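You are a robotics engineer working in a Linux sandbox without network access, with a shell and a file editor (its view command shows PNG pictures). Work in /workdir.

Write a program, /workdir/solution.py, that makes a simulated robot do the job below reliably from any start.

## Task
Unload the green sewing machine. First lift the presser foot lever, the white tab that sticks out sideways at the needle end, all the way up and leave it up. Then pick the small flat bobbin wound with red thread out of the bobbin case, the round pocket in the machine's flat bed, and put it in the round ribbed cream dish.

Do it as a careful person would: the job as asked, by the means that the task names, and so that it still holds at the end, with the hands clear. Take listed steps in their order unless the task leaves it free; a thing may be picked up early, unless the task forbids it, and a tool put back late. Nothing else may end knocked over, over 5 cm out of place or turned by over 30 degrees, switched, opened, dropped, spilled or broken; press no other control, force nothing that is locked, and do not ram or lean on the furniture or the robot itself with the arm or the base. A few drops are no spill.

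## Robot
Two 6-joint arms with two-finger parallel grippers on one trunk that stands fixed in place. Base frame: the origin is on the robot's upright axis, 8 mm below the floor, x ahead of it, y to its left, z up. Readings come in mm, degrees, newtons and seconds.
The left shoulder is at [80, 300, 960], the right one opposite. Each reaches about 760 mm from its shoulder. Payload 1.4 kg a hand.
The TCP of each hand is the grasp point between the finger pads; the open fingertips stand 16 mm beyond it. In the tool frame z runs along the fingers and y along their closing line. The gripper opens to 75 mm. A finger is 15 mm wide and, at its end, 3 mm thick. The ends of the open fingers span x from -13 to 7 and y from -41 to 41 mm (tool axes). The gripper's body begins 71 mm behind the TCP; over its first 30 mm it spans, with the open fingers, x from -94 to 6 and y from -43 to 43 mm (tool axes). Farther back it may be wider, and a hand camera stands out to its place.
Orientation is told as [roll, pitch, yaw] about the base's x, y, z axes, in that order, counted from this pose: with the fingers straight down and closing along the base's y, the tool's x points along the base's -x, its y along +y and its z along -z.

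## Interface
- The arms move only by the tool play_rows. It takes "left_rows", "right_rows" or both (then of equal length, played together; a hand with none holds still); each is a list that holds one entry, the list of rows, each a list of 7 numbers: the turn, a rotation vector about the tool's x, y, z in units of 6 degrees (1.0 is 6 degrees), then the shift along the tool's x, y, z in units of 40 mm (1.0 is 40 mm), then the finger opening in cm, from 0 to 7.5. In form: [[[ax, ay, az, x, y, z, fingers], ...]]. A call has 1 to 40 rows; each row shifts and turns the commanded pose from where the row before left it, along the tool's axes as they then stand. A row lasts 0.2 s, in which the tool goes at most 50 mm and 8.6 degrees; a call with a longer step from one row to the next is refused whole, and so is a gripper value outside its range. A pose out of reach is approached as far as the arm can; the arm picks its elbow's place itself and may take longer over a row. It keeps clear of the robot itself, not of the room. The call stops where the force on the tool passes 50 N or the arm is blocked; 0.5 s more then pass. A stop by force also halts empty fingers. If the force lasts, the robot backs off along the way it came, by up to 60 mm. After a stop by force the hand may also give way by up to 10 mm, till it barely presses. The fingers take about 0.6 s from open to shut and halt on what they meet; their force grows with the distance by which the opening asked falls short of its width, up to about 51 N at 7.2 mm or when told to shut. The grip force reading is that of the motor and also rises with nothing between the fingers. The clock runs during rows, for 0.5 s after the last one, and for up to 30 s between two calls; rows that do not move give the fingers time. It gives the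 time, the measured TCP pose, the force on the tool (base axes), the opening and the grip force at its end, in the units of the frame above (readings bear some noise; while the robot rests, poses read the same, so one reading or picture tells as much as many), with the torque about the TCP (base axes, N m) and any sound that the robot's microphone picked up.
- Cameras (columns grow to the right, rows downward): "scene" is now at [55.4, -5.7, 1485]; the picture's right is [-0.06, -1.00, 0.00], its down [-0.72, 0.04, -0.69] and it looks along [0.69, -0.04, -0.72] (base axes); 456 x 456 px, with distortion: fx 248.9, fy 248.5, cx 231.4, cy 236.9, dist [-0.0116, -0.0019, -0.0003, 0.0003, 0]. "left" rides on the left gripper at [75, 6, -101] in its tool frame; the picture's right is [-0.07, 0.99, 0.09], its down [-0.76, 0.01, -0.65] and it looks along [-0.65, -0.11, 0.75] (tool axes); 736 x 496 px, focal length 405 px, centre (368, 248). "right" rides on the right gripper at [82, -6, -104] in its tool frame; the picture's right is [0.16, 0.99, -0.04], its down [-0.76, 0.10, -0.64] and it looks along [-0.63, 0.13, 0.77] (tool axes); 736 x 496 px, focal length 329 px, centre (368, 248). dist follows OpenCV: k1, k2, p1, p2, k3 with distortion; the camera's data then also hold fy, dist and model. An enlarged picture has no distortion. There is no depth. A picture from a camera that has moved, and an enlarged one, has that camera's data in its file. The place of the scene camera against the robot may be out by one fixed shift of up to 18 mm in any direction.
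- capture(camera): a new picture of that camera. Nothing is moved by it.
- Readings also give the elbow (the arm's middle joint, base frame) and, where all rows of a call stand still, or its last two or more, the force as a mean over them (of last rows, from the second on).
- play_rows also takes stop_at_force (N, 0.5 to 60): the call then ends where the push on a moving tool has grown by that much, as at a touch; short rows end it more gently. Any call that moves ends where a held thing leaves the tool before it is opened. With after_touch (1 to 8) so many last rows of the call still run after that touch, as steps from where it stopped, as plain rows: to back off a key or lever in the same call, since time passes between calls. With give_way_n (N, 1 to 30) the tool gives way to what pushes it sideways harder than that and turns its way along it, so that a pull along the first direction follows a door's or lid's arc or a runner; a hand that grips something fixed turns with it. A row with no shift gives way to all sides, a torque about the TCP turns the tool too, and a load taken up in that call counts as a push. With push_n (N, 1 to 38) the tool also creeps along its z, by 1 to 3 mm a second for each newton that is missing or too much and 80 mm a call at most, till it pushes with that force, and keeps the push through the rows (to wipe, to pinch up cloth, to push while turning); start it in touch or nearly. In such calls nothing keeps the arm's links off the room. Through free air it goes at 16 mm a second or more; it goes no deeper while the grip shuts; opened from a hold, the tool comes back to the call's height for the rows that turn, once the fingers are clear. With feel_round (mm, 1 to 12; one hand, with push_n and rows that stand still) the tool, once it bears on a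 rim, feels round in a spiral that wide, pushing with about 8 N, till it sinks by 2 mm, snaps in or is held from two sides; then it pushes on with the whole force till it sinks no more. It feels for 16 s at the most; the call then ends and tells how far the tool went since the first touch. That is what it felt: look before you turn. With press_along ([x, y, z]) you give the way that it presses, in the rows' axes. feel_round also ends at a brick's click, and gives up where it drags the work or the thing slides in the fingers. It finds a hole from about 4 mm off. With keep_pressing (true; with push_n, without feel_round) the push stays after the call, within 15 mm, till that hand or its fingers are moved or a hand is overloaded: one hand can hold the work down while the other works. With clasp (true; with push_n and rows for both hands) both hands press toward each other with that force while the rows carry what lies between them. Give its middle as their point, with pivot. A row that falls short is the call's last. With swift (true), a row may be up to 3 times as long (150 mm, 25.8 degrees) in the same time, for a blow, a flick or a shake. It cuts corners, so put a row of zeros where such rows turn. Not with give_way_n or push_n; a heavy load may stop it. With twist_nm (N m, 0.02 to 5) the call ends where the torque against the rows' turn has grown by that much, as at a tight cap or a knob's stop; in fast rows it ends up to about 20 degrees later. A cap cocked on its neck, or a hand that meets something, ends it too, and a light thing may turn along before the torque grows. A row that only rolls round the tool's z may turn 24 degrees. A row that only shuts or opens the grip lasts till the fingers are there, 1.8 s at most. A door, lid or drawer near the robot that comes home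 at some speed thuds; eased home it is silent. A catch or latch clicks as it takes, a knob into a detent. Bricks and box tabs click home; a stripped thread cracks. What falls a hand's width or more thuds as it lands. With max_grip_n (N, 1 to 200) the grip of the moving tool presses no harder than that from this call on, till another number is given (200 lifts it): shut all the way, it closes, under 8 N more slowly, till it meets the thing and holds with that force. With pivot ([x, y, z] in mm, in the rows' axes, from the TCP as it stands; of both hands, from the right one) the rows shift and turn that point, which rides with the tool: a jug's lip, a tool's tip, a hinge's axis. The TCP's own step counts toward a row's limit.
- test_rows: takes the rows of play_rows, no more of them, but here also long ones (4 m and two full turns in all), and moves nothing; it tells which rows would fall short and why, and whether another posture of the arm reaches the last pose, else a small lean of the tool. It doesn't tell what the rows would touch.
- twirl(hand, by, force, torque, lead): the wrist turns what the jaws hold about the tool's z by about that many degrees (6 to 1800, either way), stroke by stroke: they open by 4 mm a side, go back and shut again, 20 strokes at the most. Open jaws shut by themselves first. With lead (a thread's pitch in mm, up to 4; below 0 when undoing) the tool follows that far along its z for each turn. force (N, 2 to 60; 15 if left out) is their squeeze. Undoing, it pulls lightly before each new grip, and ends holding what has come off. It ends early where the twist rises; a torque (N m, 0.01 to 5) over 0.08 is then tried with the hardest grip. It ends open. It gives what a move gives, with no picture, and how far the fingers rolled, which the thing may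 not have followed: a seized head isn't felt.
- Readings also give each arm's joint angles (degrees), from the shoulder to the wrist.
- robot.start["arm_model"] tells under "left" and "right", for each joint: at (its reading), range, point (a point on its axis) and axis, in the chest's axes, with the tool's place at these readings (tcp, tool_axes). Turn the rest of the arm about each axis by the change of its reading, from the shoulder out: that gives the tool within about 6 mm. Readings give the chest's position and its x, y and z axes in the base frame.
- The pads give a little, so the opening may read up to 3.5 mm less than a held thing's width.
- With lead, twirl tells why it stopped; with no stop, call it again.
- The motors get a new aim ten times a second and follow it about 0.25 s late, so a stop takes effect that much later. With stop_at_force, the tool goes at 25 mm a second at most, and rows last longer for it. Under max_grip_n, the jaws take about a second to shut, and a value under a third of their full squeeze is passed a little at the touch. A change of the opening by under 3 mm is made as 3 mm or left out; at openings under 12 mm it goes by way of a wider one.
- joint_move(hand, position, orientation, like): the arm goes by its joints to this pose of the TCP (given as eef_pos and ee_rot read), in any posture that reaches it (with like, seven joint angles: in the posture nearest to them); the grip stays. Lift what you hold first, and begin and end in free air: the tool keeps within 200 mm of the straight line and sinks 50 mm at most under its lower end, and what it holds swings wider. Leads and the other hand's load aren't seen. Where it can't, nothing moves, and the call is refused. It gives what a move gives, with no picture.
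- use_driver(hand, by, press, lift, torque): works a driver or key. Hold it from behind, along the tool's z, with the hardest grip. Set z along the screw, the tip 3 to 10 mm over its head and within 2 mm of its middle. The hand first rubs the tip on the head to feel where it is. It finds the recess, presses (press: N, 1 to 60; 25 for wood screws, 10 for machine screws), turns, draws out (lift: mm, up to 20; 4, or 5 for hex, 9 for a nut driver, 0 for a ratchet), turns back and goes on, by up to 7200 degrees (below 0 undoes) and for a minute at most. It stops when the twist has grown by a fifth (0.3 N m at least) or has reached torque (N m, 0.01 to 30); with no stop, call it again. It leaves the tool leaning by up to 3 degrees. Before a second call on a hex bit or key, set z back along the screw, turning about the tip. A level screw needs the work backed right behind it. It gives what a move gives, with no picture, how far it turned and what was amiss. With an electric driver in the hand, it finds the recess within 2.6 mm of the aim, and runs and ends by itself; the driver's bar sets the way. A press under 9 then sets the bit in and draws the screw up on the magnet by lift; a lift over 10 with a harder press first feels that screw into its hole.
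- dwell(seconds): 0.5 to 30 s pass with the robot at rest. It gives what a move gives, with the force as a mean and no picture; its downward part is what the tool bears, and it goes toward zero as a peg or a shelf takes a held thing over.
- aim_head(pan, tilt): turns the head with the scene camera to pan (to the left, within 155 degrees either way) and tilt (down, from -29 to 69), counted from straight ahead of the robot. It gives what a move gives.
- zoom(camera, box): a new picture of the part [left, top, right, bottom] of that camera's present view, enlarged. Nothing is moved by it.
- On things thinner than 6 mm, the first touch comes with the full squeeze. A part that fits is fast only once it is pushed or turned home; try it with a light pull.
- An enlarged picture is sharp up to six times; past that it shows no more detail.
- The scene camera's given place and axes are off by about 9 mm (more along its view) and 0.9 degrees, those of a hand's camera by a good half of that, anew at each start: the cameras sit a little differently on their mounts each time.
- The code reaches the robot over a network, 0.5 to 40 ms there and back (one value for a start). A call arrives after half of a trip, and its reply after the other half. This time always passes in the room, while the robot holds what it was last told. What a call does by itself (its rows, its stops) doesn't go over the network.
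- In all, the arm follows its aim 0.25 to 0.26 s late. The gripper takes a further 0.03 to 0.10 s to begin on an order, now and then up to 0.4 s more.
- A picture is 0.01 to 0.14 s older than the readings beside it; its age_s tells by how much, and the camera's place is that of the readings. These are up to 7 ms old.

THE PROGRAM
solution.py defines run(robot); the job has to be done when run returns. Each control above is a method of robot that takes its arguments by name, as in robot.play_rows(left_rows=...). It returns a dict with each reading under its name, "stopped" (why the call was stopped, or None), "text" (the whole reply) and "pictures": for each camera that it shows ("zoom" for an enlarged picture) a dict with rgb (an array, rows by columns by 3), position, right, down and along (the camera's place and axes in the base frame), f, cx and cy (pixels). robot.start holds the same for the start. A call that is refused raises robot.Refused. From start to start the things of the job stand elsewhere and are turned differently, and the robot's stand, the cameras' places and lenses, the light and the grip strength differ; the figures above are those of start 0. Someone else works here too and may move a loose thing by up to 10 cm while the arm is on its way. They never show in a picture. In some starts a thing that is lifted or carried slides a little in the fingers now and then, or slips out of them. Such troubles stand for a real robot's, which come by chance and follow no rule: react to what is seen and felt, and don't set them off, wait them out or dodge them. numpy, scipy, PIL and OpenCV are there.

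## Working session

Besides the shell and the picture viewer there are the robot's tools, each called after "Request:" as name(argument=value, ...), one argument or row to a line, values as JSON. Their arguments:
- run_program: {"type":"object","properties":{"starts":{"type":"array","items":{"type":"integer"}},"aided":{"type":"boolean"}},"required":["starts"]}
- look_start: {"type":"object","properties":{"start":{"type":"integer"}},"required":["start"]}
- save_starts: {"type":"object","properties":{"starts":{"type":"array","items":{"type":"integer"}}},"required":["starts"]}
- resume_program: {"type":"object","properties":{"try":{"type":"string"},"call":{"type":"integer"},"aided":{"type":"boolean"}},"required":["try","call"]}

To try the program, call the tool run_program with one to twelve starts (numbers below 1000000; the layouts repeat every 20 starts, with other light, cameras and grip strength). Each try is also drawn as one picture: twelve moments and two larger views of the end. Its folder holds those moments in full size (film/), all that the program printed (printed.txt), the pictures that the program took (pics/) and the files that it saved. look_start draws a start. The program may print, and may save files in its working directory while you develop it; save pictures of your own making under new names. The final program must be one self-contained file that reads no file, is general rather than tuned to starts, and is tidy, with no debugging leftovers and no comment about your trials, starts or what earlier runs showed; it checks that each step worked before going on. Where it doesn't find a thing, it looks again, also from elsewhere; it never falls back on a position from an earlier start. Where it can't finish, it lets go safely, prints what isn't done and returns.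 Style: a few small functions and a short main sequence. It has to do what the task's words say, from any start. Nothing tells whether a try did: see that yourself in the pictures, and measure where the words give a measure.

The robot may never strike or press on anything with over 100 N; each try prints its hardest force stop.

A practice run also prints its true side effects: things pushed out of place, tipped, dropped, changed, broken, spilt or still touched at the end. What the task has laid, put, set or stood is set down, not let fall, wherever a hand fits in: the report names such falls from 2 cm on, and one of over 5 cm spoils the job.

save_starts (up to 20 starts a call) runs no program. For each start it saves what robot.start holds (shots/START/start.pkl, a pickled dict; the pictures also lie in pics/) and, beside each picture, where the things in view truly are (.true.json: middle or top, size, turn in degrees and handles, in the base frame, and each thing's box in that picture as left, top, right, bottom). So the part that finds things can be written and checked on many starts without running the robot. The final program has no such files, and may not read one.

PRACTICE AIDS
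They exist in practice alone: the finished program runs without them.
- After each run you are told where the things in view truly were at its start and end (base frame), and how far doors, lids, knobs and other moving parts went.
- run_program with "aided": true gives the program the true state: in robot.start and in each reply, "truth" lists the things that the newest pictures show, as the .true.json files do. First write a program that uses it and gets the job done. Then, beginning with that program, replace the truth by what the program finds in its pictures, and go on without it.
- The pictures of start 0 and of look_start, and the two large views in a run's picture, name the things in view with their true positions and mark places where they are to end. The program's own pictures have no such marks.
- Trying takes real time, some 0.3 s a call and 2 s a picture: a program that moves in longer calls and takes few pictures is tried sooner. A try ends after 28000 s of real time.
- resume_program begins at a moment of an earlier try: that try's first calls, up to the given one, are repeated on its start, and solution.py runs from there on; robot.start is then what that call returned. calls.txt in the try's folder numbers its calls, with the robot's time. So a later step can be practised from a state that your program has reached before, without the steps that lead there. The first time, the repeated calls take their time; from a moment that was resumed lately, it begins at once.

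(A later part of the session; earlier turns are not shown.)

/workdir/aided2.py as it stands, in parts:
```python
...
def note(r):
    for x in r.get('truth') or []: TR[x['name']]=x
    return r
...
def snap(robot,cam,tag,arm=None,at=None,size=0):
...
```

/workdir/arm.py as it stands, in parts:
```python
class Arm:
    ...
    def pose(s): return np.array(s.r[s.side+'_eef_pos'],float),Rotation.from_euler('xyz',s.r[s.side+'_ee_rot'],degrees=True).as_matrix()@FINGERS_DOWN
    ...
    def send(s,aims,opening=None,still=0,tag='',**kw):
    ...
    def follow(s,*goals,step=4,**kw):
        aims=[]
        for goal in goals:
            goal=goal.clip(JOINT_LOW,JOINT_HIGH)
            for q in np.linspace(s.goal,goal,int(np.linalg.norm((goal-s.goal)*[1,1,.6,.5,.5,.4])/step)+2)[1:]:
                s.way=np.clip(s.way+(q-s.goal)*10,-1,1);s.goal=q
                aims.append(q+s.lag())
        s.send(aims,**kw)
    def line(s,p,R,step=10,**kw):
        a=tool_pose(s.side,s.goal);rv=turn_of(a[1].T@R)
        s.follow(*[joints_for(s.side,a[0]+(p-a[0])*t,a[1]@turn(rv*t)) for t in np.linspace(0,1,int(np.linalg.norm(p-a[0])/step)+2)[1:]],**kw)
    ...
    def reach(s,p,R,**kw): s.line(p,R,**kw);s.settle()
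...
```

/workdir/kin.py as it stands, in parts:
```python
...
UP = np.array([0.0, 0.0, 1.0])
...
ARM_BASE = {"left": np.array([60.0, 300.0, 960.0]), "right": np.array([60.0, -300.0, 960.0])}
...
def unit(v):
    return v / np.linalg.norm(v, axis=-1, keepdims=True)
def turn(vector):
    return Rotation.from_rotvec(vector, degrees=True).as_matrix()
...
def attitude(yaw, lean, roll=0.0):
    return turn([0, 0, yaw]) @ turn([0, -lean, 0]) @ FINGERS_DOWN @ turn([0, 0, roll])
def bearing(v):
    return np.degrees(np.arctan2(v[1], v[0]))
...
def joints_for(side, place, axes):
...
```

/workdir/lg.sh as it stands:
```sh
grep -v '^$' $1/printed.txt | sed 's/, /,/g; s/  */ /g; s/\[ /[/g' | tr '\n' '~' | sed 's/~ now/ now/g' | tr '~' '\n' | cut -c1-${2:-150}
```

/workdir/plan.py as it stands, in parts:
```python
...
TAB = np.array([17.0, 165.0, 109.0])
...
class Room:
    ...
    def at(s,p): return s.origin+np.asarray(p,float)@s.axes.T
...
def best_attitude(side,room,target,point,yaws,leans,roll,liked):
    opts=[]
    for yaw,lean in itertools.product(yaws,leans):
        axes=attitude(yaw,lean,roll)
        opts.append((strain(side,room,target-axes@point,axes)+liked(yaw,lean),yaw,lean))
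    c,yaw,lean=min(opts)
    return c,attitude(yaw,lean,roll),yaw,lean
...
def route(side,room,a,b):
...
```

```bash
cd /workdir; sh lg.sh $(ls -d runs/* | tail -1) 420
```

```text
shut r 11.3 [695.4 24.1 893.9] err [-0.1 -0.2 -0.1] qerr [-0. -0. 0. 0.1 0. -0. ] F [-5.2,-3.7,0.9] w 20.1 
push_n8 r 13.9 [692.6 22.1 896.3] err [-2.9 -2.2 2.3] qerr [-0. -1.3 -0.8 5. 0. -0.1] F [1.1,-0.4,-2.5] w 20.1  now 13.2
push_n12 r 16.4 [692.7 20.1 953.1] err [-2.8 -4.2 59.1] qerr [-0.1 -6.5 -3.9 13. -0.4 0.1] F [-1.5,0.1,-1.0] w 20.1  now 13.2
push_n16 r 18.9 [693.6 20.9 1012.6] err [-1.9 -3.4 118.6] qerr [-0.1 -9.2 -12. 23.1 -0.3 0.1] F [-2.8,-2.8,-4.7] w 20.1  now 13.2
push_n20 r 21.5 [691.3 19.7 1092.5] err [-4.2 -4.6 198.5] qerr [-0.1 -8.1 -30.9 39.3 -0.2 -0. ] F [-7.1,-5.1,-3.1] w 20.1  now 13.2
push_n24 r 22.8 [688.7 19.3 1124.8] err [-6.8 -5. 230.8] qerr [-0. -2.2 -48.9 50. -0.2 -0. ] F [-4.2,-1.9,0.2] w 20.1 right hand out of reach,approached as far as the arm can:row 4 (row 4: the arm is stretched; short by 0.0 mm and 0.0 degrees) now 13.2
push_n28 r 23.6 [686.9 18.5 1128.2] err [-8.6 -5.8 234.2] qerr [-0. -3.1 -47.9 49.9 -0.2 -0. ] F [-2.2,-1.9,0.7] w 20.1 right hand out of reach,approached as far as the arm can:row 1 (row 1: the arm is stretched; short by 0.0 mm and 0.0 degrees) now 13.2
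```

```bash
cd /workdir && ls && cat kin.py plan.py arm.py
```

```text
aided.py
aided2.py
arm.py
base.py
dims.py
exp.py
kin.py
lg.sh
mont.py
pics
plan.py
runs
shots
showlog.py
solution.py
start0
sysid.py
tplan.py
tr.py
v
import itertools
import cv2
import numpy as np
from scipy.optimize import least_squares, minimize
from scipy.spatial.transform import Rotation

UP = np.array([0.0, 0.0, 1.0])
FINGERS_DOWN = np.diag([-1.0, 1.0, -1.0])
ARM_BASE = {"left": np.array([60.0, 300.0, 960.0]), "right": np.array([60.0, -300.0, 960.0])}
SHOULDER_OUT, UPPER_ARM, FOREARM, WRIST_LINK, ELBOW_KINK = 20.0, 264.0, 252.3, 73.9, 13.76
WRIST = np.array([-43.9, 0.0, -166.4])
def unit(v):
    return v / np.linalg.norm(v, axis=-1, keepdims=True)
def turn(vector):
    return Rotation.from_rotvec(vector, degrees=True).as_matrix()
def turn_of(matrix):
    return Rotation.from_matrix(matrix).as_rotvec(degrees=True)
def attitude(yaw, lean, roll=0.0):
    return turn([0, 0, yaw]) @ turn([0, -lean, 0]) @ FINGERS_DOWN @ turn([0, 0, roll])
def bearing(v):
    return np.degrees(np.arctan2(v[1], v[0]))
def chain(side, q):
    swing = turn([0, 0, q[0]])
    slopes = np.radians([90, q[1], q[1] + q[2] - ELBOW_KINK, q[1] + q[2] + q[3]])
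    links = np.c_[np.sin(slopes), np.zeros(4), np.cos(slopes)] * np.c_[[SHOULDER_OUT, UPPER_ARM, FOREARM, WRIST_LINK]]
    points = ARM_BASE[side] + np.cumsum(links @ swing.T, axis=0)
    return points, swing @ Rotation.from_euler("YXZ", [q[1] + q[2] + q[3], -q[4], q[5]], degrees=True).as_matrix()
def tool_pose(side, q):
    points, axes = chain(side, q)
    return points[-1] - axes @ WRIST, axes
def joints_for(side, place, axes):
    wrist = place + axes @ WRIST - ARM_BASE[side]
    swing = turn([0, 0, bearing(wrist)])
    slope, aside, roll = Rotation.from_matrix(swing.T @ axes).as_euler("YXZ", degrees=True)
    out, _, high = wrist @ swing - turn([0, slope, 0])[:, 2] * WRIST_LINK - [SHOULDER_OUT, 0, 0]
    bend = np.arccos(np.clip((out**2 + high**2 - UPPER_ARM**2 - FOREARM**2) / (2 * UPPER_ARM * FOREARM), -1, 1))
    shoulder = np.degrees(np.arctan2(out, high) - np.arctan2(FOREARM * np.sin(bend), UPPER_ARM + FOREARM * np.cos(bend)))
    elbow = np.degrees(bend) + ELBOW_KINK
    return np.array([bearing(wrist), shoulder, elbow, slope % 360 - shoulder - elbow, -aside, roll])

JOINT_LOW, JOINT_HIGH = np.array([-120, -35, 24, -83, -80, -113]), np.array([120, 115, 168, 83, 80, 113])
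STIFFNESS = np.array([80, 80, 80, 11, 11, 11])
HAND_BALLS = np.array([(x, y, -66, 12) for x in (-4, -84) for y in (-38, 38)]
                      + [(0, -20, 8, 8), (0, 20, 8, 8), (80, 0, -103, 22), (35, 0, -110, 10), (-44, 0, -110, 38), (-44, 0, -166, 40)], float)
BODY = [((-135, -190, 0), (-50, 190, 60), 0.5), ((-65, -190, 0), (135, 190, 60), 6),
        ((-30, -190, 190), (70, 140, 250), 12), ((-35, -190, 55), (75, -90, 200), 12),
        ((-25, 75, 135), (65, 140, 200), 10)]
TAB = np.array([17.0, 165.0, 109.0])
POCKET = np.array([-100.0, 10.0, 60.0])

class Room:
    def __init__(s,o,yaw): s.origin=o;s.yaw=yaw;s.axes=turn([0,0,yaw]);s.dish=None
    def at(s,p): return s.origin+np.asarray(p,float)@s.axes.T
    def gaps(s,side,q):
        (_,elbow,knuckle,wrist),axes=chain(side,q)
        motor=wrist-60*(axes@turn([0,0,-q[5]]))[:,0]
        balls=np.vstack([np.c_[wrist+(HAND_BALLS[:,:3]-WRIST)@axes.T,HAND_BALLS[:,3]],[(*motor,36),(*knuckle,45),(*(knuckle+elbow)/2,50)]])
        p=(balls[:,:3]-s.origin)@s.axes
        gaps=[p[:,2],80-p[:,0]]+[np.linalg.norm(p-np.clip(p,lo,hi),axis=1) for lo,hi,_ in BODY]
        if s.dish is not None:
            d=balls[:,:3]-s.dish[:3]
            gaps.append(np.hypot(np.maximum(np.hypot(d[:,0],d[:,1])-s.dish[3],0),np.maximum(d[:,2],0)))
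        return np.min(gaps,0)-balls[:,3]
def strain(side,room,place,axes):
    q=joints_for(side,place,axes)
    short=np.linalg.norm(tool_pose(side,q)[0]-place)
    tight=np.maximum(0,np.maximum(JOINT_LOW+[12,12,22,12,12,12]-q,q-JOINT_HIGH+12))
    return (tight**2).sum()/2+30*short+(np.maximum(0,30-room.gaps(side,q))**2).sum()/2
def best_attitude(side,room,target,point,yaws,leans,roll,liked):
    opts=[]
    for yaw,lean in itertools.product(yaws,leans):
        axes=attitude(yaw,lean,roll)
        opts.append((strain(side,room,target-axes@point,axes)+liked(yaw,lean),yaw,lean))
    c,yaw,lean=min(opts)
    return c,attitude(yaw,lean,roll),yaw,lean
HOOK=np.array([-1,0,4.]);PINCH=np.array([5,0,15.])
def lever_plan(side,room):
    return best_attitude(side,room,room.at(TAB),HOOK,room.yaw+np.arange(-60,16,3),range(64,91,2),-90,lambda y,l:(y-room.yaw+20)**2/20+(l-80)**2/4)
def pinch_plan(side,room,target):
    b=bearing(target-ARM_BASE[side])
    return best_attitude(side,room,target,PINCH,b+np.arange(-60,61,6),range(10,70,2),0,lambda y,l:(y-b)**2/100+(l-22)**2/10)
def route(side,room,a,b):
    opts=[]
    ends=[tool_pose(side,a),tool_pose(side,b)]
    for up,front in itertools.product((0,30,70,130),(0,50,100)):
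        top=max(p[2] for p,_ in ends)+up
        way=[a]+[joints_for(side,np.r_[p[:2],top]-front*room.axes[:,0],R).clip(JOINT_LOW,JOINT_HIGH) for p,R in ends]+[b]
        c=sum((np.maximum(0,m-np.min([room.gaps(side,q) for q in np.linspace(s,e,10)],0))**2).sum() for s,e,m in zip(way,way[1:],(30,45,30)))
        opts.append((c+up+front,up,front,way))
    return min(opts,key=lambda o:o[0])

class Arm:
    def __init__(s,robot,side):
        s.robot,s.side,s.r=robot,side,robot.start
        s.aim=s.goal=s.home=s.q;s.opening=75;s.way=np.zeros(6)
    @property
    def pose(s): return np.array(s.r[s.side+'_eef_pos'],float),Rotation.from_euler('xyz',s.r[s.side+'_ee_rot'],degrees=True).as_matrix()@FINGERS_DOWN
    @property
    def q(s): return joints_for(s.side,*s.pose)
    def lag(s):
        load=np.linalg.norm((tool_pose(s.side,s.goal)[0]-ARM_BASE[s.side])[:2])/720
        return np.array([0,-.3*load,.3,-.2,0,0])+s.way*np.array([.15,.15+.7*load,.35,.35,.25,.25])
    def send(s,aims,opening=None,still=0,tag='',**kw):
        if opening is not None: s.opening=opening
        rows=[]
        for q in aims:
            q=q.clip(JOINT_LOW,JOINT_HIGH)
            a,b=tool_pose(s.side,s.aim),tool_pose(s.side,q);rv=turn_of(a[1].T@b[1])
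            n=int(max(np.linalg.norm(b[0]-a[0])/45,np.linalg.norm(rv)/8))+1
            rows+=[[*rv/n/6,*(b[0]-a[0])@a[1]@turn(rv*k/n)/n/40,s.opening/10] for k in range(n)]
            s.aim=q
        rows=np.array(rows+[[0]*6+[s.opening/10]]*still).tolist()
        for i in range(0,len(rows),40):
            s.r=note(s.robot.play_rows(**{s.side+'_rows':[rows[i:i+40]]},**kw))
            if s.r['stopped']: break
        p,R=s.pose;g=tool_pose(s.side,s.goal)
        print(tag,s.side[0],s.r['time_s'],p.round(1),'err',(p-g[0]).round(1),'qerr',(s.q-s.goal).round(1),'F',s.r[s.side+'_force'],'w',s.r[s.side+'_gripper_width'],s.r['stopped'] or '',*[k+':'+str(v) for k,v in s.r.items() if not k.startswith(('left_','right_','chest','head','time','text','truth','pictures','stopped')) and 'joints allow' not in k])
    def follow(s,*goals,step=4,**kw):
        aims=[]
        for goal in goals:
            goal=goal.clip(JOINT_LOW,JOINT_HIGH)
            for q in np.linspace(s.goal,goal,int(np.linalg.norm((goal-s.goal)*[1,1,.6,.5,.5,.4])/step)+2)[1:]:
                s.way=np.clip(s.way+(q-s.goal)*10,-1,1);s.goal=q
                aims.append(q+s.lag())
        s.send(aims,**kw)
    def line(s,p,R,step=10,**kw):
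        a=tool_pose(s.side,s.goal);rv=turn_of(a[1].T@R)
        s.follow(*[joints_for(s.side,a[0]+(p-a[0])*t,a[1]@turn(rv*t)) for t in np.linspace(0,1,int(np.linalg.norm(p-a[0])/step)+2)[1:]],**kw)
    def settle(s,tol=2.):
        for _ in range(5):
            if np.linalg.norm((s.pose[0]-tool_pose(s.side,s.goal)[0])*[1,1,.6])<tol: break
            e=s.goal-s.q;l=s.lag()
            s.way=np.clip(s.way+e*5,-1,1)
            s.send([s.aim+.8*e+s.lag()-l],tag='  corr')
    def reach(s,p,R,**kw): s.line(p,R,**kw);s.settle()
    def push(s,force,**kw):
        here=tool_pose(s.side,s.goal)[0]
        torque=np.array([(tool_pose(s.side,s.goal+d)[0]-here)@force for d in np.eye(6)*.1])/np.radians(.1)/1000
        s.send([s.goal+s.lag()+np.degrees(torque/STIFFNESS)],**kw)
```

```bash
cd /workdir && cat aided2.py && cat exp.py && cat tr.py mont.py showlog.py lg.sh dims.py
```

```text
import pickle
LOG=[];TR={}
def note(r):
    for x in r.get('truth') or []: TR[x['name']]=x
    return r
def project(c,P):
    v=(np.asarray(P)-c['position'])@np.array([c['right'],c['down'],c['along']]).T
    return v[...,:2]/v[...,2:]*c['f']+[c['cx'],c['cy']]
def snap(robot,cam,tag,arm=None,at=None,size=0):
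    if at is None or cam!='scene':
        c=note(robot.capture(camera=cam))['pictures'][cam]
        LOG.append(dict(tag=tag,pic=c,pose=arm and arm.pose,width=arm and arm.r[arm.side+'_gripper_width'],truth=dict(TR),cam=cam))
    else: c=robot.start['pictures']['scene']
    if at is not None:
        u=project(c,at);w=size*c['f']/((at-c['position'])@c['along']);H,W=c['rgb'].shape[:2]
        box=[int(max(0,u[0]-w*W/H)),int(max(0,u[1]-w)),int(min(W,u[0]+w*W/H)),int(min(H,u[1]+w))]
        z=note(robot.zoom(camera=cam,box=box))['pictures']['zoom']
        LOG.append(dict(tag=tag+'_z',pic=z,pose=arm and arm.pose,width=arm and arm.r[arm.side+'_gripper_width'],truth=dict(TR),cam=cam))
def run(robot):
    try: job(robot)
    finally: pickle.dump(LOG,open('log.pkl','wb'))

def job(robot):
    np.set_printoptions(suppress=True)
    note(robot.start);arms={h:Arm(robot,h) for h in ARM_BASE}
    l=TR['presser foot lever'];h=np.array(l['handles'][0]);v=h-l['centre']
    a=bearing(v)-85.2
    def mk(): return Room(h-turn([0,0,a])@TAB,a)
    room=mk()
    L=arms['left']
    def travel(A,q,**kw):
        r=route(A.side,room,A.goal,q);print('route',r[:3]);A.follow(*r[3][1:],**kw)
    if np.linalg.norm((L.pose[0]-room.origin)[:2])<380:
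        L.home=joints_for('left',np.array([300,10,1000.]),attitude(-50,40))
        L.follow(joints_for('left',L.pose[0]+[-30,0,70],L.pose[1]),L.home,tag='park')
    snap(robot,'scene','full')
    snap(robot,'scene','machine',at=room.at([0,0,110]),size=290)
    if 'sewing machine' in TR: a=TR['sewing machine']['yaw']+90
    elif 'wound bobbin' in TR: a=(TR['wound bobbin']['yaw']-90+180)%360-180
    room=mk();r=TR['ramekin'];room.dish=np.r_[r['centre'][:2],r['foot_top_z'][1],r['size'][0]/2]
    snap(robot,'scene','dish',at=room.dish[:3],size=90)
    snap(robot,'scene','tab',at=room.at(TAB),size=80)
    side,pl=min(((s,lever_plan(s,room)) for s in ARM_BASE),key=lambda x:x[1][0]);A=arms[side];R=pl[1];print('lever',side,pl[2]-a,pl[3])
    hook=room.at(TAB)-R@HOOK
    far=(hook+10*UP-R[:,2]*70,R)
    travel(A,joints_for(side,*far),opening=46,still=2,tag='far')
    snap(robot,side,'lever_far',A,room.at(TAB),45)
    A.reach(hook-R[:,2]*40,R,tag='near')
    snap(robot,side,'lever_near',A,room.at(TAB),40)
    A.reach(hook,R,tag='in',step=8)
    snap(robot,side,'lever_in',A,room.at(TAB),30)
    A.send([],opening=0,still=3,tag='shut')
    A.line(hook+8*UP,R,tag='lift')
    for f in range(2,26,2):
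        A.push(f*UP,tag=f'push{f}',still=1);n=TR['presser foot lever']['now'];print('   now',n)
        if n<.5: break
    snap(robot,side,'lever_top',A,room.at(TAB)+13*UP,30)
    A.goal=A.q
    A.push(0*UP,tag='ease');print('   now',TR['presser foot lever']['now'])
    A.send([],opening=46,still=3,tag='open');print('   now',TR['presser foot lever']['now'])
    A.line(hook+13*UP-R[:,2]*40,R,tag='out');print('   now',TR['presser foot lever']['now'])
    snap(robot,side,'lever_out',A,room.at(TAB),45)
    A.line(*far,still=2,tag='far')
    snap(robot,side,'lever_after',A,room.at(TAB),45)
    t=room.at(POCKET)+1*UP
    if 'wound bobbin' in TR: t=np.array(TR['wound bobbin']['centre'])+1*UP
    s2,pl=min(((s,pinch_plan(s,room,t)) for s in ARM_BASE),key=lambda x:x[1][0]);print('bob',s2,pl[2]-a,pl[3])
    if s2!=side: travel(A,A.home,tag='home')
    side=s2;A=arms[side];R=pl[1];g=t-R@PINCH
    hov=(g+35*UP-R[:,2]*25,R)
    travel(A,joints_for(side,*hov),opening=40,still=2,tag='hover')
    snap(robot,side,'bob_far',A,t,45)
    A.reach(g+16*UP,R,tag='near')
    snap(robot,side,'bob_near',A,t+12*UP,30)
    A.line(g-3*UP,R,tag='down',step=4)
    snap(robot,side,'bob_in',A,t+8*UP,25)
    A.send([],opening=0,still=2,tag='shut')
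    snap(robot,side,'bob_shut',A,t+8*UP,25)
    A.line(g+35*UP,R,tag='up',step=10)
    snap(robot,side,'bob_up',A,t+40*UP,25)
    snap(robot,'scene','full_up',A)
    r=TR['ramekin'];room.dish=np.r_[r['centre'][:2],r['foot_top_z'][1],r['size'][0]/2]
    t=np.r_[room.dish[:2],room.origin[2]+16];R=pinch_plan(side,room,t)[1];g=t-R@PINCH
    travel(A,joints_for(side,g+75*UP,R),still=2,tag='dishhover')
    snap(robot,side,'dish_far',A)
    snap(robot,'scene','dish_scene',A,t,120)
    r=TR['ramekin']
    if np.linalg.norm(room.dish[:2]-r['centre'][:2])>5:
        print('DISH MOVED',room.dish,r);room.dish[:2]=r['centre'][:2]
        t=np.r_[room.dish[:2],room.origin[2]+16];R=pinch_plan(side,room,t)[1];g=t-R@PINCH
        travel(A,joints_for(side,g+75*UP,R),still=2,tag='dishhover')
    A.reach(g+15*UP,R,step=10,tag='in')
    A.line(g-3*UP,R,step=4,tag='sink');print('   bob',TR.get('wound bobbin'))
    snap(robot,side,'dish_in',A)
    A.send([],opening=28,still=2,tag='open')
    A.line(g+75*UP,R,step=15,tag='out')
    snap(robot,side,'dish_after',A)
    travel(A,A.home,tag='home')
    snap(robot,'scene','end_dish',at=room.dish[:3],size=90)
    snap(robot,'scene','end_tab',at=room.at(TAB),size=80)
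    print(TR.get('wound bobbin'),TR['ramekin'],TR['presser foot lever'])
    print('\n'*3000)

import pickle
LOG=[];TR={}
def note(r):
    for x in r.get('truth') or []: TR[x['name']]=x
    return r
def project(c,P):
    v=(np.asarray(P)-c['position'])@np.array([c['right'],c['down'],c['along']]).T
    return v[...,:2]/v[...,2:]*c['f']+[c['cx'],c['cy']]
def snap(robot,cam,tag,arm=None,at=None,size=0):
    if at is None or cam!='scene':
        c=note(robot.capture(camera=cam))['pictures'][cam]
        LOG.append(dict(tag=tag,pic=c,pose=arm and arm.pose,width=arm and arm.r[arm.side+'_gripper_width'],truth=dict(TR),cam=cam))
    else: c=robot.start['pictures']['scene']
    if at is not None:
        u=project(c,at);w=size*c['f']/((at-c['position'])@c['along']);H,W=c['rgb'].shape[:2]
        box=[int(max(0,u[0]-w*W/H)),int(max(0,u[1]-w)),int(min(W,u[0]+w*W/H)),int(min(H,u[1]+w))]
        z=note(robot.zoom(camera=cam,box=box))['pictures']['zoom']
        LOG.append(dict(tag=tag+'_z',pic=z,pose=arm and arm.pose,width=arm and arm.r[arm.side+'_gripper_width'],truth=dict(TR),cam=cam))
def run(robot):
    try: job(robot)
    finally: pickle.dump(LOG,open('log.pkl','wb'))


def job(robot):
    np.set_printoptions(suppress=True)
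    note(robot.start);A=Arm(robot,'right');A.opening=46
    p,R=A.pose
    A.send([],opening=20,still=3,tag='shut')
    for f in (8,12,16,20,24,28):
        up=(UP@A.pose[1]).tolist()
        A.send([],still=10,tag=f'push_n{f}',push_n=f,press_along=up,keep_pressing=True);n=TR['presser foot lever']['now'];print('   now',n)
        if n<.5: break
    print('\n'*3000)
import json,numpy as np,pickle
def truth(i):
    d={}
    for c in ('scene','left','right'):
        for x in json.load(open(f'shots/{i}/pics/000_{c}.true.json'))['things']: d.setdefault(x['name'],x)
    return d
def start(i): return pickle.load(open(f'shots/{i}/start.pkl','rb'))
def Rz(a):
    a=np.radians(a);return np.array([[np.cos(a),-np.sin(a),0],[np.sin(a),np.cos(a),0],[0,0,1]])
def mpose(d):
    l=d['presser foot lever']
    if 'sewing machine' in d:
        m=d['sewing machine'];o=np.array(m['centre']);o[2]=m['foot_top_z'][0]
        return o,m['yaw']+90,1
    if 'sewing run key' in d:
        ax=d['sewing run key']['axis'];a=np.degrees(np.arctan2(ax[1],ax[0]))
    else:
        v=np.array(l['handles'][0])-l['centre'];a=np.degrees(np.arctan2(v[1],v[0])-np.arctan2(24,2))
    return np.array(l['handles'][0])-Rz(a)@[17,165.5,109],a,0
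if __name__=='__main__':
  for i in range(20):
    d=truth(i)
    o,a,ok=mpose(d);R=Rz(a)
    loc=lambda p:np.round(R.T@(np.array(p)-o)).tolist()
    l=d.get('presser foot lever');b=d.get('wound bobbin');r=d.get('ramekin')
    B=o+R@[-100,10,60]
    ds=lambda p:[round(np.linalg.norm(np.array(p[:2])-[60,y])) for y in (300,-300)]
    print(i,'M',o.round(),round(a),ok,'dL',ds(l['handles'][0]),'dB',ds(B),'dR',ds(r['centre']),'R',loc(r['centre']),r['size'],'sh', loc([60,300,960])[:2],loc([60,-300,960])[:2], (loc(b['centre']),b['size']) if b else '', loc(d['potted money plant']['centre']) if 'potted money plant' in d else '', l['now'])
  print(truth(4)['needle bar'],truth(4)['bobbin winder switch'])
import sys,cv2,numpy as np
def mont(ims,cols,w,out):
    L=[]
    for im in ims:
        if isinstance(im,str): im=cv2.imread(im)
        L.append(cv2.resize(im,(w,int(round(im.shape[0]*w/im.shape[1]))),interpolation=cv2.INTER_AREA if w<im.shape[1] else cv2.INTER_CUBIC))
    h=max(x.shape[0] for x in L)
    L=[np.pad(x,((0,h-x.shape[0]),(0,0),(0,0))) for x in L]
    while len(L)%cols: L.append(np.zeros_like(L[0]))
    cv2.imwrite(out,np.vstack([np.hstack(L[i:i+cols]) for i in range(0,len(L),cols)]))
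if __name__=='__main__': mont(sys.argv[4:],int(sys.argv[2]),int(sys.argv[3]),sys.argv[1])
import sys,pickle,cv2
from mont import mont
tags=sys.argv[3].split(',');ims=[]
for r in sys.argv[4:]:
    L=pickle.load(open(r+'/log.pkl','rb'))
    for t in tags:
        for e in L:
            if e['tag']==t:
                im=e['pic']['rgb'][:,:,::-1].copy();cv2.putText(im,r.split('start')[-1]+' '+t,(5,25),0,.9,(0,255,255),2);ims.append(im)
mont(ims,int(sys.argv[1]),int(sys.argv[2]),'v/a.png')
grep -v '^$' $1/printed.txt | sed 's/, /,/g; s/  */ /g; s/\[ /[/g' | tr '\n' '~' | sed 's/~ now/ now/g' | tr '~' '\n' | cut -c1-${2:-150}
import json,cv2,numpy as np
from scipy.optimize import least_squares
from scipy.spatial.transform import Rotation as Rot
from tr import *
from mont import mont
def load(p):
    c={k:np.array(v) if isinstance(v,list) else v for k,v in json.load(open(p+'.json')).items()};c['rgb']=cv2.imread(p+'.png')[:,:,::-1].copy();return c
def proj(c,P):
    v=(np.atleast_2d(P)-c['position'])@np.array([c['right'],c['down'],c['along']]).T
    return v[:,:2]/v[:,2:]*c['f']+[c['cx'],c['cy']]
def rbox(lo,hi,r):
    g=np.array([[np.cos(a)*np.cos(b),np.sin(a)*np.cos(b),np.sin(b)] for a in np.radians(np.arange(0,360,15)+.01) for b in np.radians(np.arange(-90,91,15)*.999+.01)])
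    return np.where(g>0,np.array(hi)-r,np.array(lo)+r)+r*g
def cyl(c,r,z0,z1):
    a=np.radians(np.arange(0,360,10));return np.array([[c[0]+r*np.cos(t),c[1]+r*np.sin(t),z] for t in a for z in (z0,z1)])
if __name__=='__main__':
  k=456/600
  obs={0:[(0,(-135,190,60),(118,474)),(0,(-135,190,0),(123,512)),(0,(-135,-190,60),(540,434)),(2,(-100,10,66),(318,303)),(1,(17,165,109),(314,332)),(0,(-38,30,220),(292,239)),(0,(-141,-145,18),(486,474))],
     9:[(0,(-135,190,60),(304,551)),(0,(-135,190,0),(307,591)),(0,(-135,-190,60),(523,320)),(2,(-100,10,66),(298,307)),(1,(17,165,109),(328,344)),(0,(-38,30,220),(318,242)),(0,(-141,-145,18),(501,378))]}
  un={0:[(1,(391,386)),(1,(540,375)),(1,(574,531)),(1,(413,545)),(2,(278,290)),(2,(346,284)),(2,(358,339)),(2,(286,346))],9:[(1,(350,384)),(1,(546,482)),(2,(80,366)),(2,(252,325)),(2,(303,353)),(2,(346,317))]}
  out=[]
  for i in (0,9):
    cs=[load(f'runs/002_start{i}/pics/00{j}_zoom') for j in (1,2,3)]
    o,a,_=mpose(truth(i))
    def T(x,P): return (np.atleast_2d(P)@(Rot.from_rotvec(x[3:]).as_matrix()@Rz(a)).T)+o+x[:3]
    f=lambda x:np.concatenate([proj(cs[j],T(x,P))[0]-np.array(u)*k for j,P,u in obs[i]])
    s=least_squares(f,np.zeros(6));print(s.x[:3].round(1),np.degrees(s.x[3:]).round(2),s.fun.round(1))
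    for j,u in un[i]:
        print(least_squares(lambda q:proj(cs[j],T(s.x,[q[0],q[1],60]))[0]-np.array(u)*k,[0,0]).x.round(1))
    parts=[rbox((-135,-190,0),(-65,190,60),.1),rbox((-65,-190,0),(135,190,60),6),rbox((-30,-190,190),(70,140,250),12),rbox((-35,-190,60),(75,-90,200),12),rbox((-20,75,125),(50,140,200),8),rbox((7,153,103),(27,177,115),3),cyl((-100,10),10.5,54,66)]
    for c in cs:
        im=cv2.resize(c['rgb'][:,:,::-1],None,fx=2,fy=2)
        for P in parts:
            h=cv2.convexHull((proj(c,T(s.x,P))*2*16).astype(np.int32));cv2.polylines(im,[h],True,(255,0,255),1,cv2.LINE_AA,4)
        out.append(im)
  mont(out,3,600,'v/a.png')
```

```bash
cd /workdir && ls runs && python showlog.py 3 600 machine_z,lever_far,lever_in,lever_in_z,bob_far,bob_in runs/008_start25 && bash lg.sh runs/008_start25 170 | head -40
```

```text
002_start0
002_start9
003_start12
004_start0
004_start1
004_start9
005_start10
005_start6
006_start10
006_start6
007_start1
007_start12
008_start20
008_start22
008_start23
008_start24
008_start25
008_start26
008_start27
008_start28
008_start29
009_start25
lever right -12.0 70
route (np.float64(80.22429739602475),30,50)
far r 6.8 [639. -9.5 926.7] err [-0.6 0.2 -0.6] qerr [0.1 0. 0.1 -0.1 -0.1 0.2] F [-4.3,-2.9,1.9] w 46.0 
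near r 8.2 [663.4 4.9 907.5] err [-0.1 -0.3 0.5] qerr [0. -0.1 0.1 -0.1 -0.2 0.2] F [-9.0,-6.5,2.5] w 46.0 
in r 10.0 [695.4 24.2 894. ] err [0.1 -1. 0.6] qerr [-0. -0.2 0.1 0. -0.1 0.1] F [-11.2,-6.6,2.2] w 46.0 
shut r 11.4 [695.1 24.1 892.9] err [-0.2 -1.1 -0.5] qerr [-0. -0.1 0.1 0.3 -0.2 -0.3] F [-6.2,-4.0,0.8] w 16.3 
lift r 12.2 [694.9 23.9 893.5] err [-0.4 -1.3 -7.9] qerr [-0. 0.7 0.5 -0.9 -0.3 -0.2] F [-6.1,-3.4,-2.8] w 16.3 
push2 r 13.1 [695.8 23.4 895.2] err [0.5 -1.8 -6.2] qerr [-0.1 0.6 0.3 -1. -0.4 -0.3] F [3.5,1.5,-6.7] w 16.3  now 13.1
push4 r 14.0 [695.9 23.2 896.4] err [0.6 -2. -5. ] qerr [-0.1 0.5 0.4 -1.2 -0.4 -0.4] F [4.1,3.1,-9.2] w 16.3  now 13.1
push6 r 15.0 [696. 23.7 897.4] err [0.7 -1.5 -4. ] qerr [0. 0.5 0.3 -1.1 -0.6 -0.4] F [1.4,1.1,-8.5] w 16.3  now 13.1
push8 r 15.9 [696.4 23.6 898.5] err [1.1 -1.6 -2.9] qerr [-0. 0.5 0.3 -1.3 -0.6 -0.5] F [2.4,0.8,-12.2] w 16.3  now 13.0
push10 r 16.9 [696.8 23.5 899.5] err [1.5 -1.7 -1.9] qerr [-0. 0.5 0.2 -1.3 -0.7 -0.6] F [1.1,1.0,-13.0] w 16.3  now 13.0
push12 r 17.8 [697.3 22.9 900.2] err [2. -2.3 -1.2] qerr [-0.1 0.5 0.2 -1.5 -0.8 -0.6] F [-0.5,-1.0,-15.6] w 16.3  now 12.9
push14 r 18.9 [697.3 23.2 900.7] err [2. -2. -0.7] qerr [-0. 0.5 0.2 -1.6 -0.8 -0.5] F [1.2,1.9,-14.3] w 16.3  now 12.9
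push16 r 20.4 [695.1 20.8 893.7] err [-0.2 -4.4 -7.7] qerr [-0.1 0.4 0.6 -0.4 -1. -1. ] F [-18.9,-10.1,-0.8] w 16.3 stopped in row 2 (right hand): the arm was blocked; th
push18 r 21.3 [695.6 20.5 894.2] err [0.3 -4.7 -7.2] qerr [-0. 0.5 0.5 -0.4 -1.3 -1.2] F [-19.5,-9.9,-0.3] w 16.3 stops so far:1 now 13.1
push20 r 22.3 [697. 20.7 895.3] err [1.7 -4.5 -6.1] qerr [0.1 0.8 -0.7 0.9 -2. -1.3] F [-24.0,-12.5,-0.8] w 16.3 stops so far:1 now 13.1
push22 r 23.2 [700.7 23.6 896.6] err [5.4 -1.6 -4.8] qerr [0.3 2. -3.1 1.7 -2.7 -1.2] F [-24.1,-11.9,-4.1] w 16.3 stops so far:1 now 13.0
push24 r 24.1 [706.7 28.1 897.8] err [11.4 2.9 -3.6] qerr [0.3 4. -6.7 2.6 -2.6 -0.8] F [-15.3,-7.0,-7.6] w 16.3 stops so far:1 now 12.9
ease r 26.4 [676.5 17. 883.8] err [-30.2 -11.1 -14. ] qerr [0.3 -6.3 16.8 -10.9 0.7 -0.8] F [-9.0,-6.5,14.7] w 15.2 stops so far:1 now 13.2
open r 27.7 [673. 15.3 870.6] err [-33.7 -12.8 -27.2] qerr [0.4 -5.9 16.8 -8.7 0.6 -0.3] F [-8.0,-5.2,14.5] w 47.1 stops so far:1 now 13.2
out r 29.6 [634.7 -9.5 864.6] err [-28.8 -14.7 -55.4] qerr [0.6 -0.3 7.6 2.3 -2.1 -10. ] F [9.5,5.8,6.8] w 45.2 stops so far:1 now 13.2
far r 31.2 [613.3 -22.8 864.7] err [-26.3 -13.1 -62.6] qerr [0.2 1.1 4.9 6.4 -0.4 -13.8] F [11.4,6.3,3.6] w 43.7 stops so far:1
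bob right -58.259899970692686 46
route (np.float64(80.22429739602487),30,50)
hover r 34.5 [608. -47. 867.4] err [-62.5 137.8 -44. ] qerr [14.3 -12.8 44.6 -35.8 19.5 -127.5] F [-0.3,-0.2,0.0] w 40.3 stopped in row 12 (right hand): the arm was block
Traceback (most recent call last):
 File "solution.py",line 160,in run
 try: job(robot)
 


^^^^^^^
 File "solution.py",line 212,in job
 snap(robot,side,'bob_far',A,t,45)
 
```

View /workdir/v/a.png

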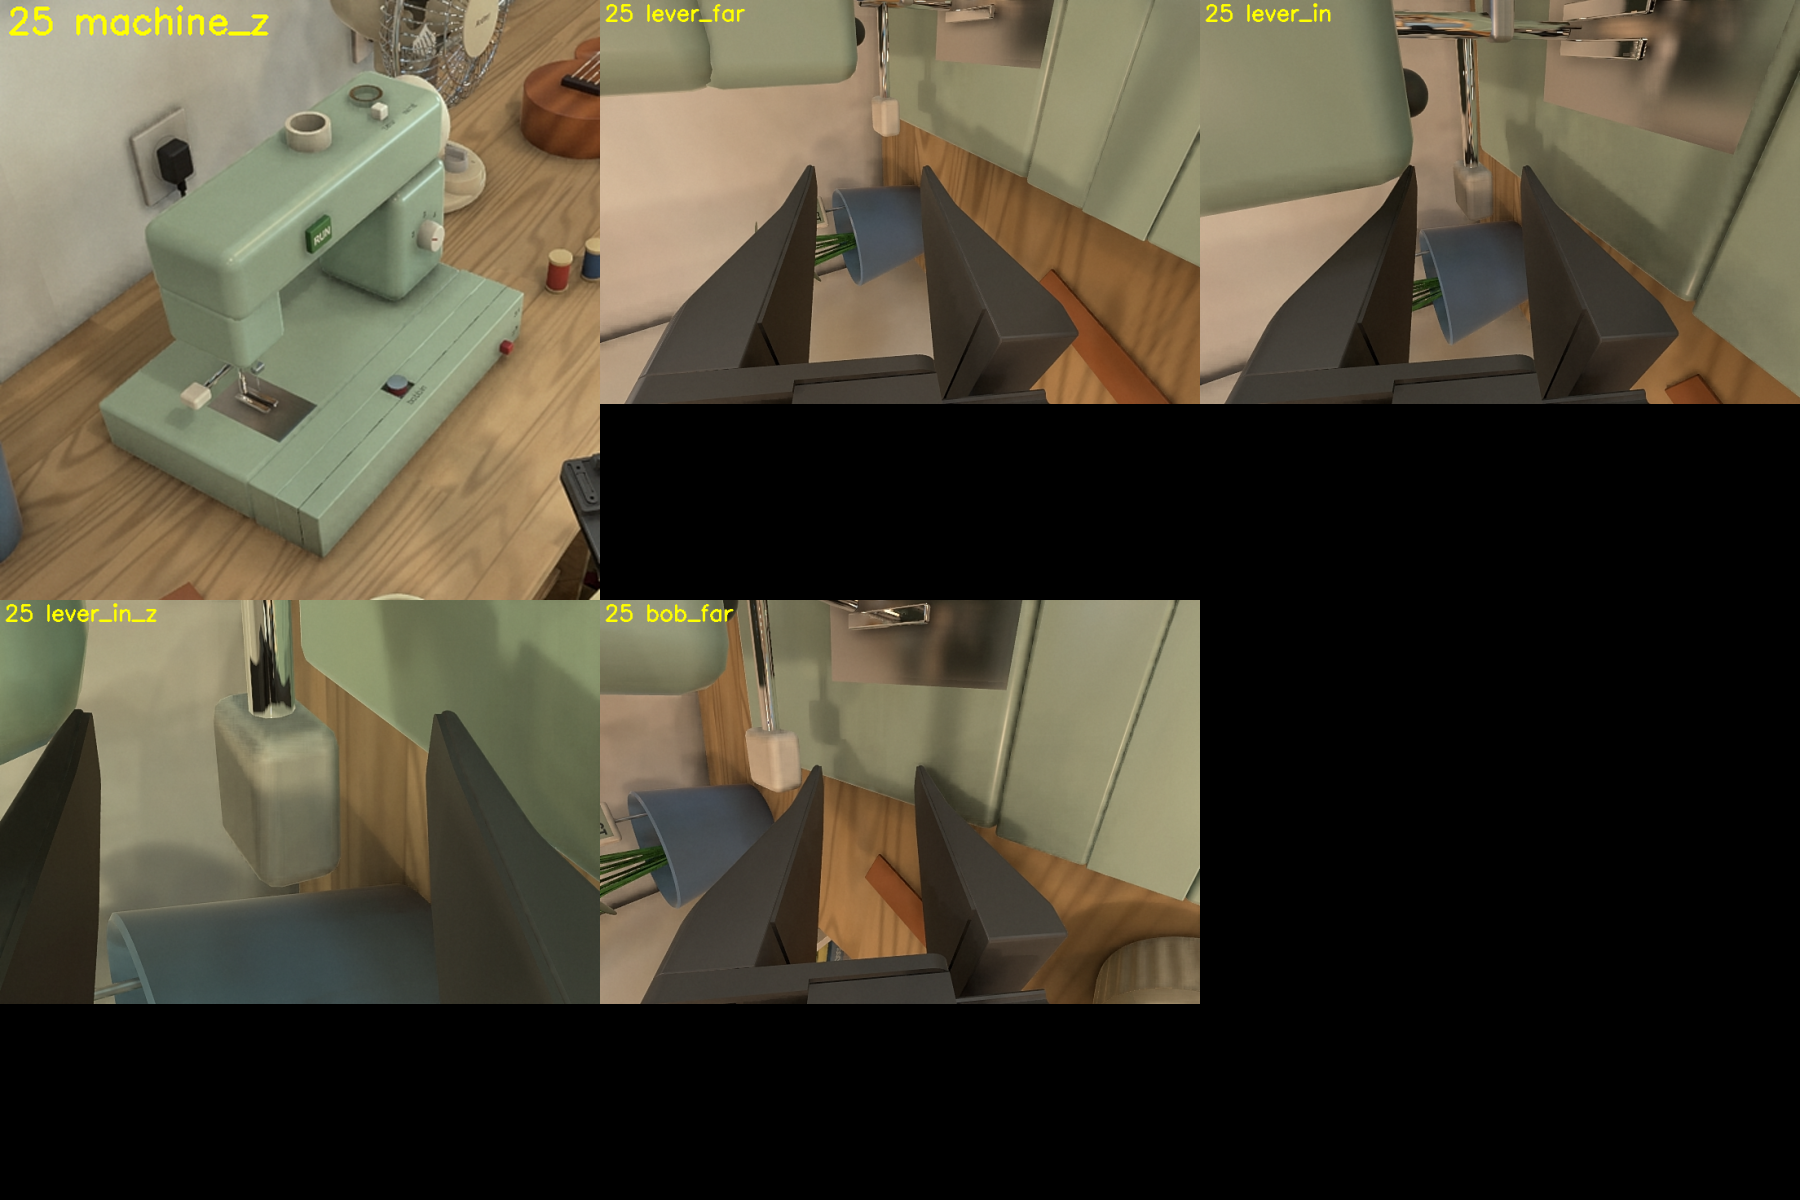

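```bash
cd /workdir && python - <<'E'
s=open('arm.py').read()
s=s.replace("            if s.r['stopped']: break\n","            if s.r['stopped']:\n                s.aim=s.goal=s.q;break\n")
open('arm.py','w').write(s)
a=open('aided2.py').read()
head=a[:a.index('def job(robot)')]
open('head.py','w').write(head)
E
cat > exp.py <<'E'
TIP=np.array([0,0,16.])
def jack_plan(side,room):
    return best_attitude(side,room,room.at(TAB+[3,0,-20]),TIP,room.yaw+np.arange(-60,16,3),range(64,78,2),-90,lambda y,l:(y-room.yaw+20)**2/20+(l-72)**2)
def job(robot):
    np.set_printoptions(suppress=True)
    note(robot.start);arms={h:Arm(robot,h) for h in ARM_BASE}
    l=TR['presser foot lever'];h=np.array(l['handles'][0]);v=h-l['centre']
    a=bearing(v)-85.2
    def mk(): return Room(h-turn([0,0,a])@TAB,a)
    room=mk()
    L=arms['left']
    def travel(A,q,**kw):
        r=route(A.side,room,A.goal,q);print('route',r[:3]);A.follow(*r[3][1:],**kw)
    if np.linalg.norm((L.pose[0]-room.origin)[:2])<380:
        L.home=joints_for('left',np.array([300,10,1000.]),attitude(-50,40))
        L.follow(joints_for('left',L.pose[0]+[-30,0,70],L.pose[1]),L.home,tag='park')
    snap(robot,'scene','full')
    if 'sewing machine' in TR: a=TR['sewing machine']['yaw']+90
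    elif 'wound bobbin' in TR: a=(TR['wound bobbin']['yaw']-90+180)%360-180
    room=mk();r=TR['ramekin'];room.dish=np.r_[r['centre'][:2],r['foot_top_z'][1],r['size'][0]/2]
    side,pl=min(((s,jack_plan(s,room)) for s in ARM_BASE),key=lambda x:x[1][0]);A=arms[side];R=pl[1];print('lever',side,pl[2]-a,pl[3])
    fwd=unit(R[:,2]*[1,1,0])
    hook=room.at(TAB)-24*UP+5*fwd-R@TIP
    far=(hook+10*UP-R[:,2]*60,R)
    travel(A,joints_for(side,*far),opening=46,still=2,tag='far')
    snap(robot,side,'lever_far',A)
    A.reach(hook-R[:,2]*25,R,tag='near',opening=0)
    snap(robot,side,'lever_near',A)
    A.reach(hook,R,tag='in',step=8)
    snap(robot,side,'lever_in',A)
    for w in range(18,66,3):
        A.send([],opening=w,still=1,tag=f'w{w}');n=TR['presser foot lever']['now'];print('   now',n,'g',A.r[side+'_grasp_force'])
        if w-A.r[side+'_gripper_width']>8: break
    snap(robot,side,'lever_top',A)
    A.send([],opening=15,still=1,tag='close');print('   now',TR['presser foot lever']['now'])
    A.line(*far,still=2,tag='far')
    snap(robot,side,'lever_after',A)
    print(TR['presser foot lever'])
    print('\n'*3000)
E
cat kin.py plan.py arm.py head.py exp.py > solution.py
```

```text
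(no output)
```

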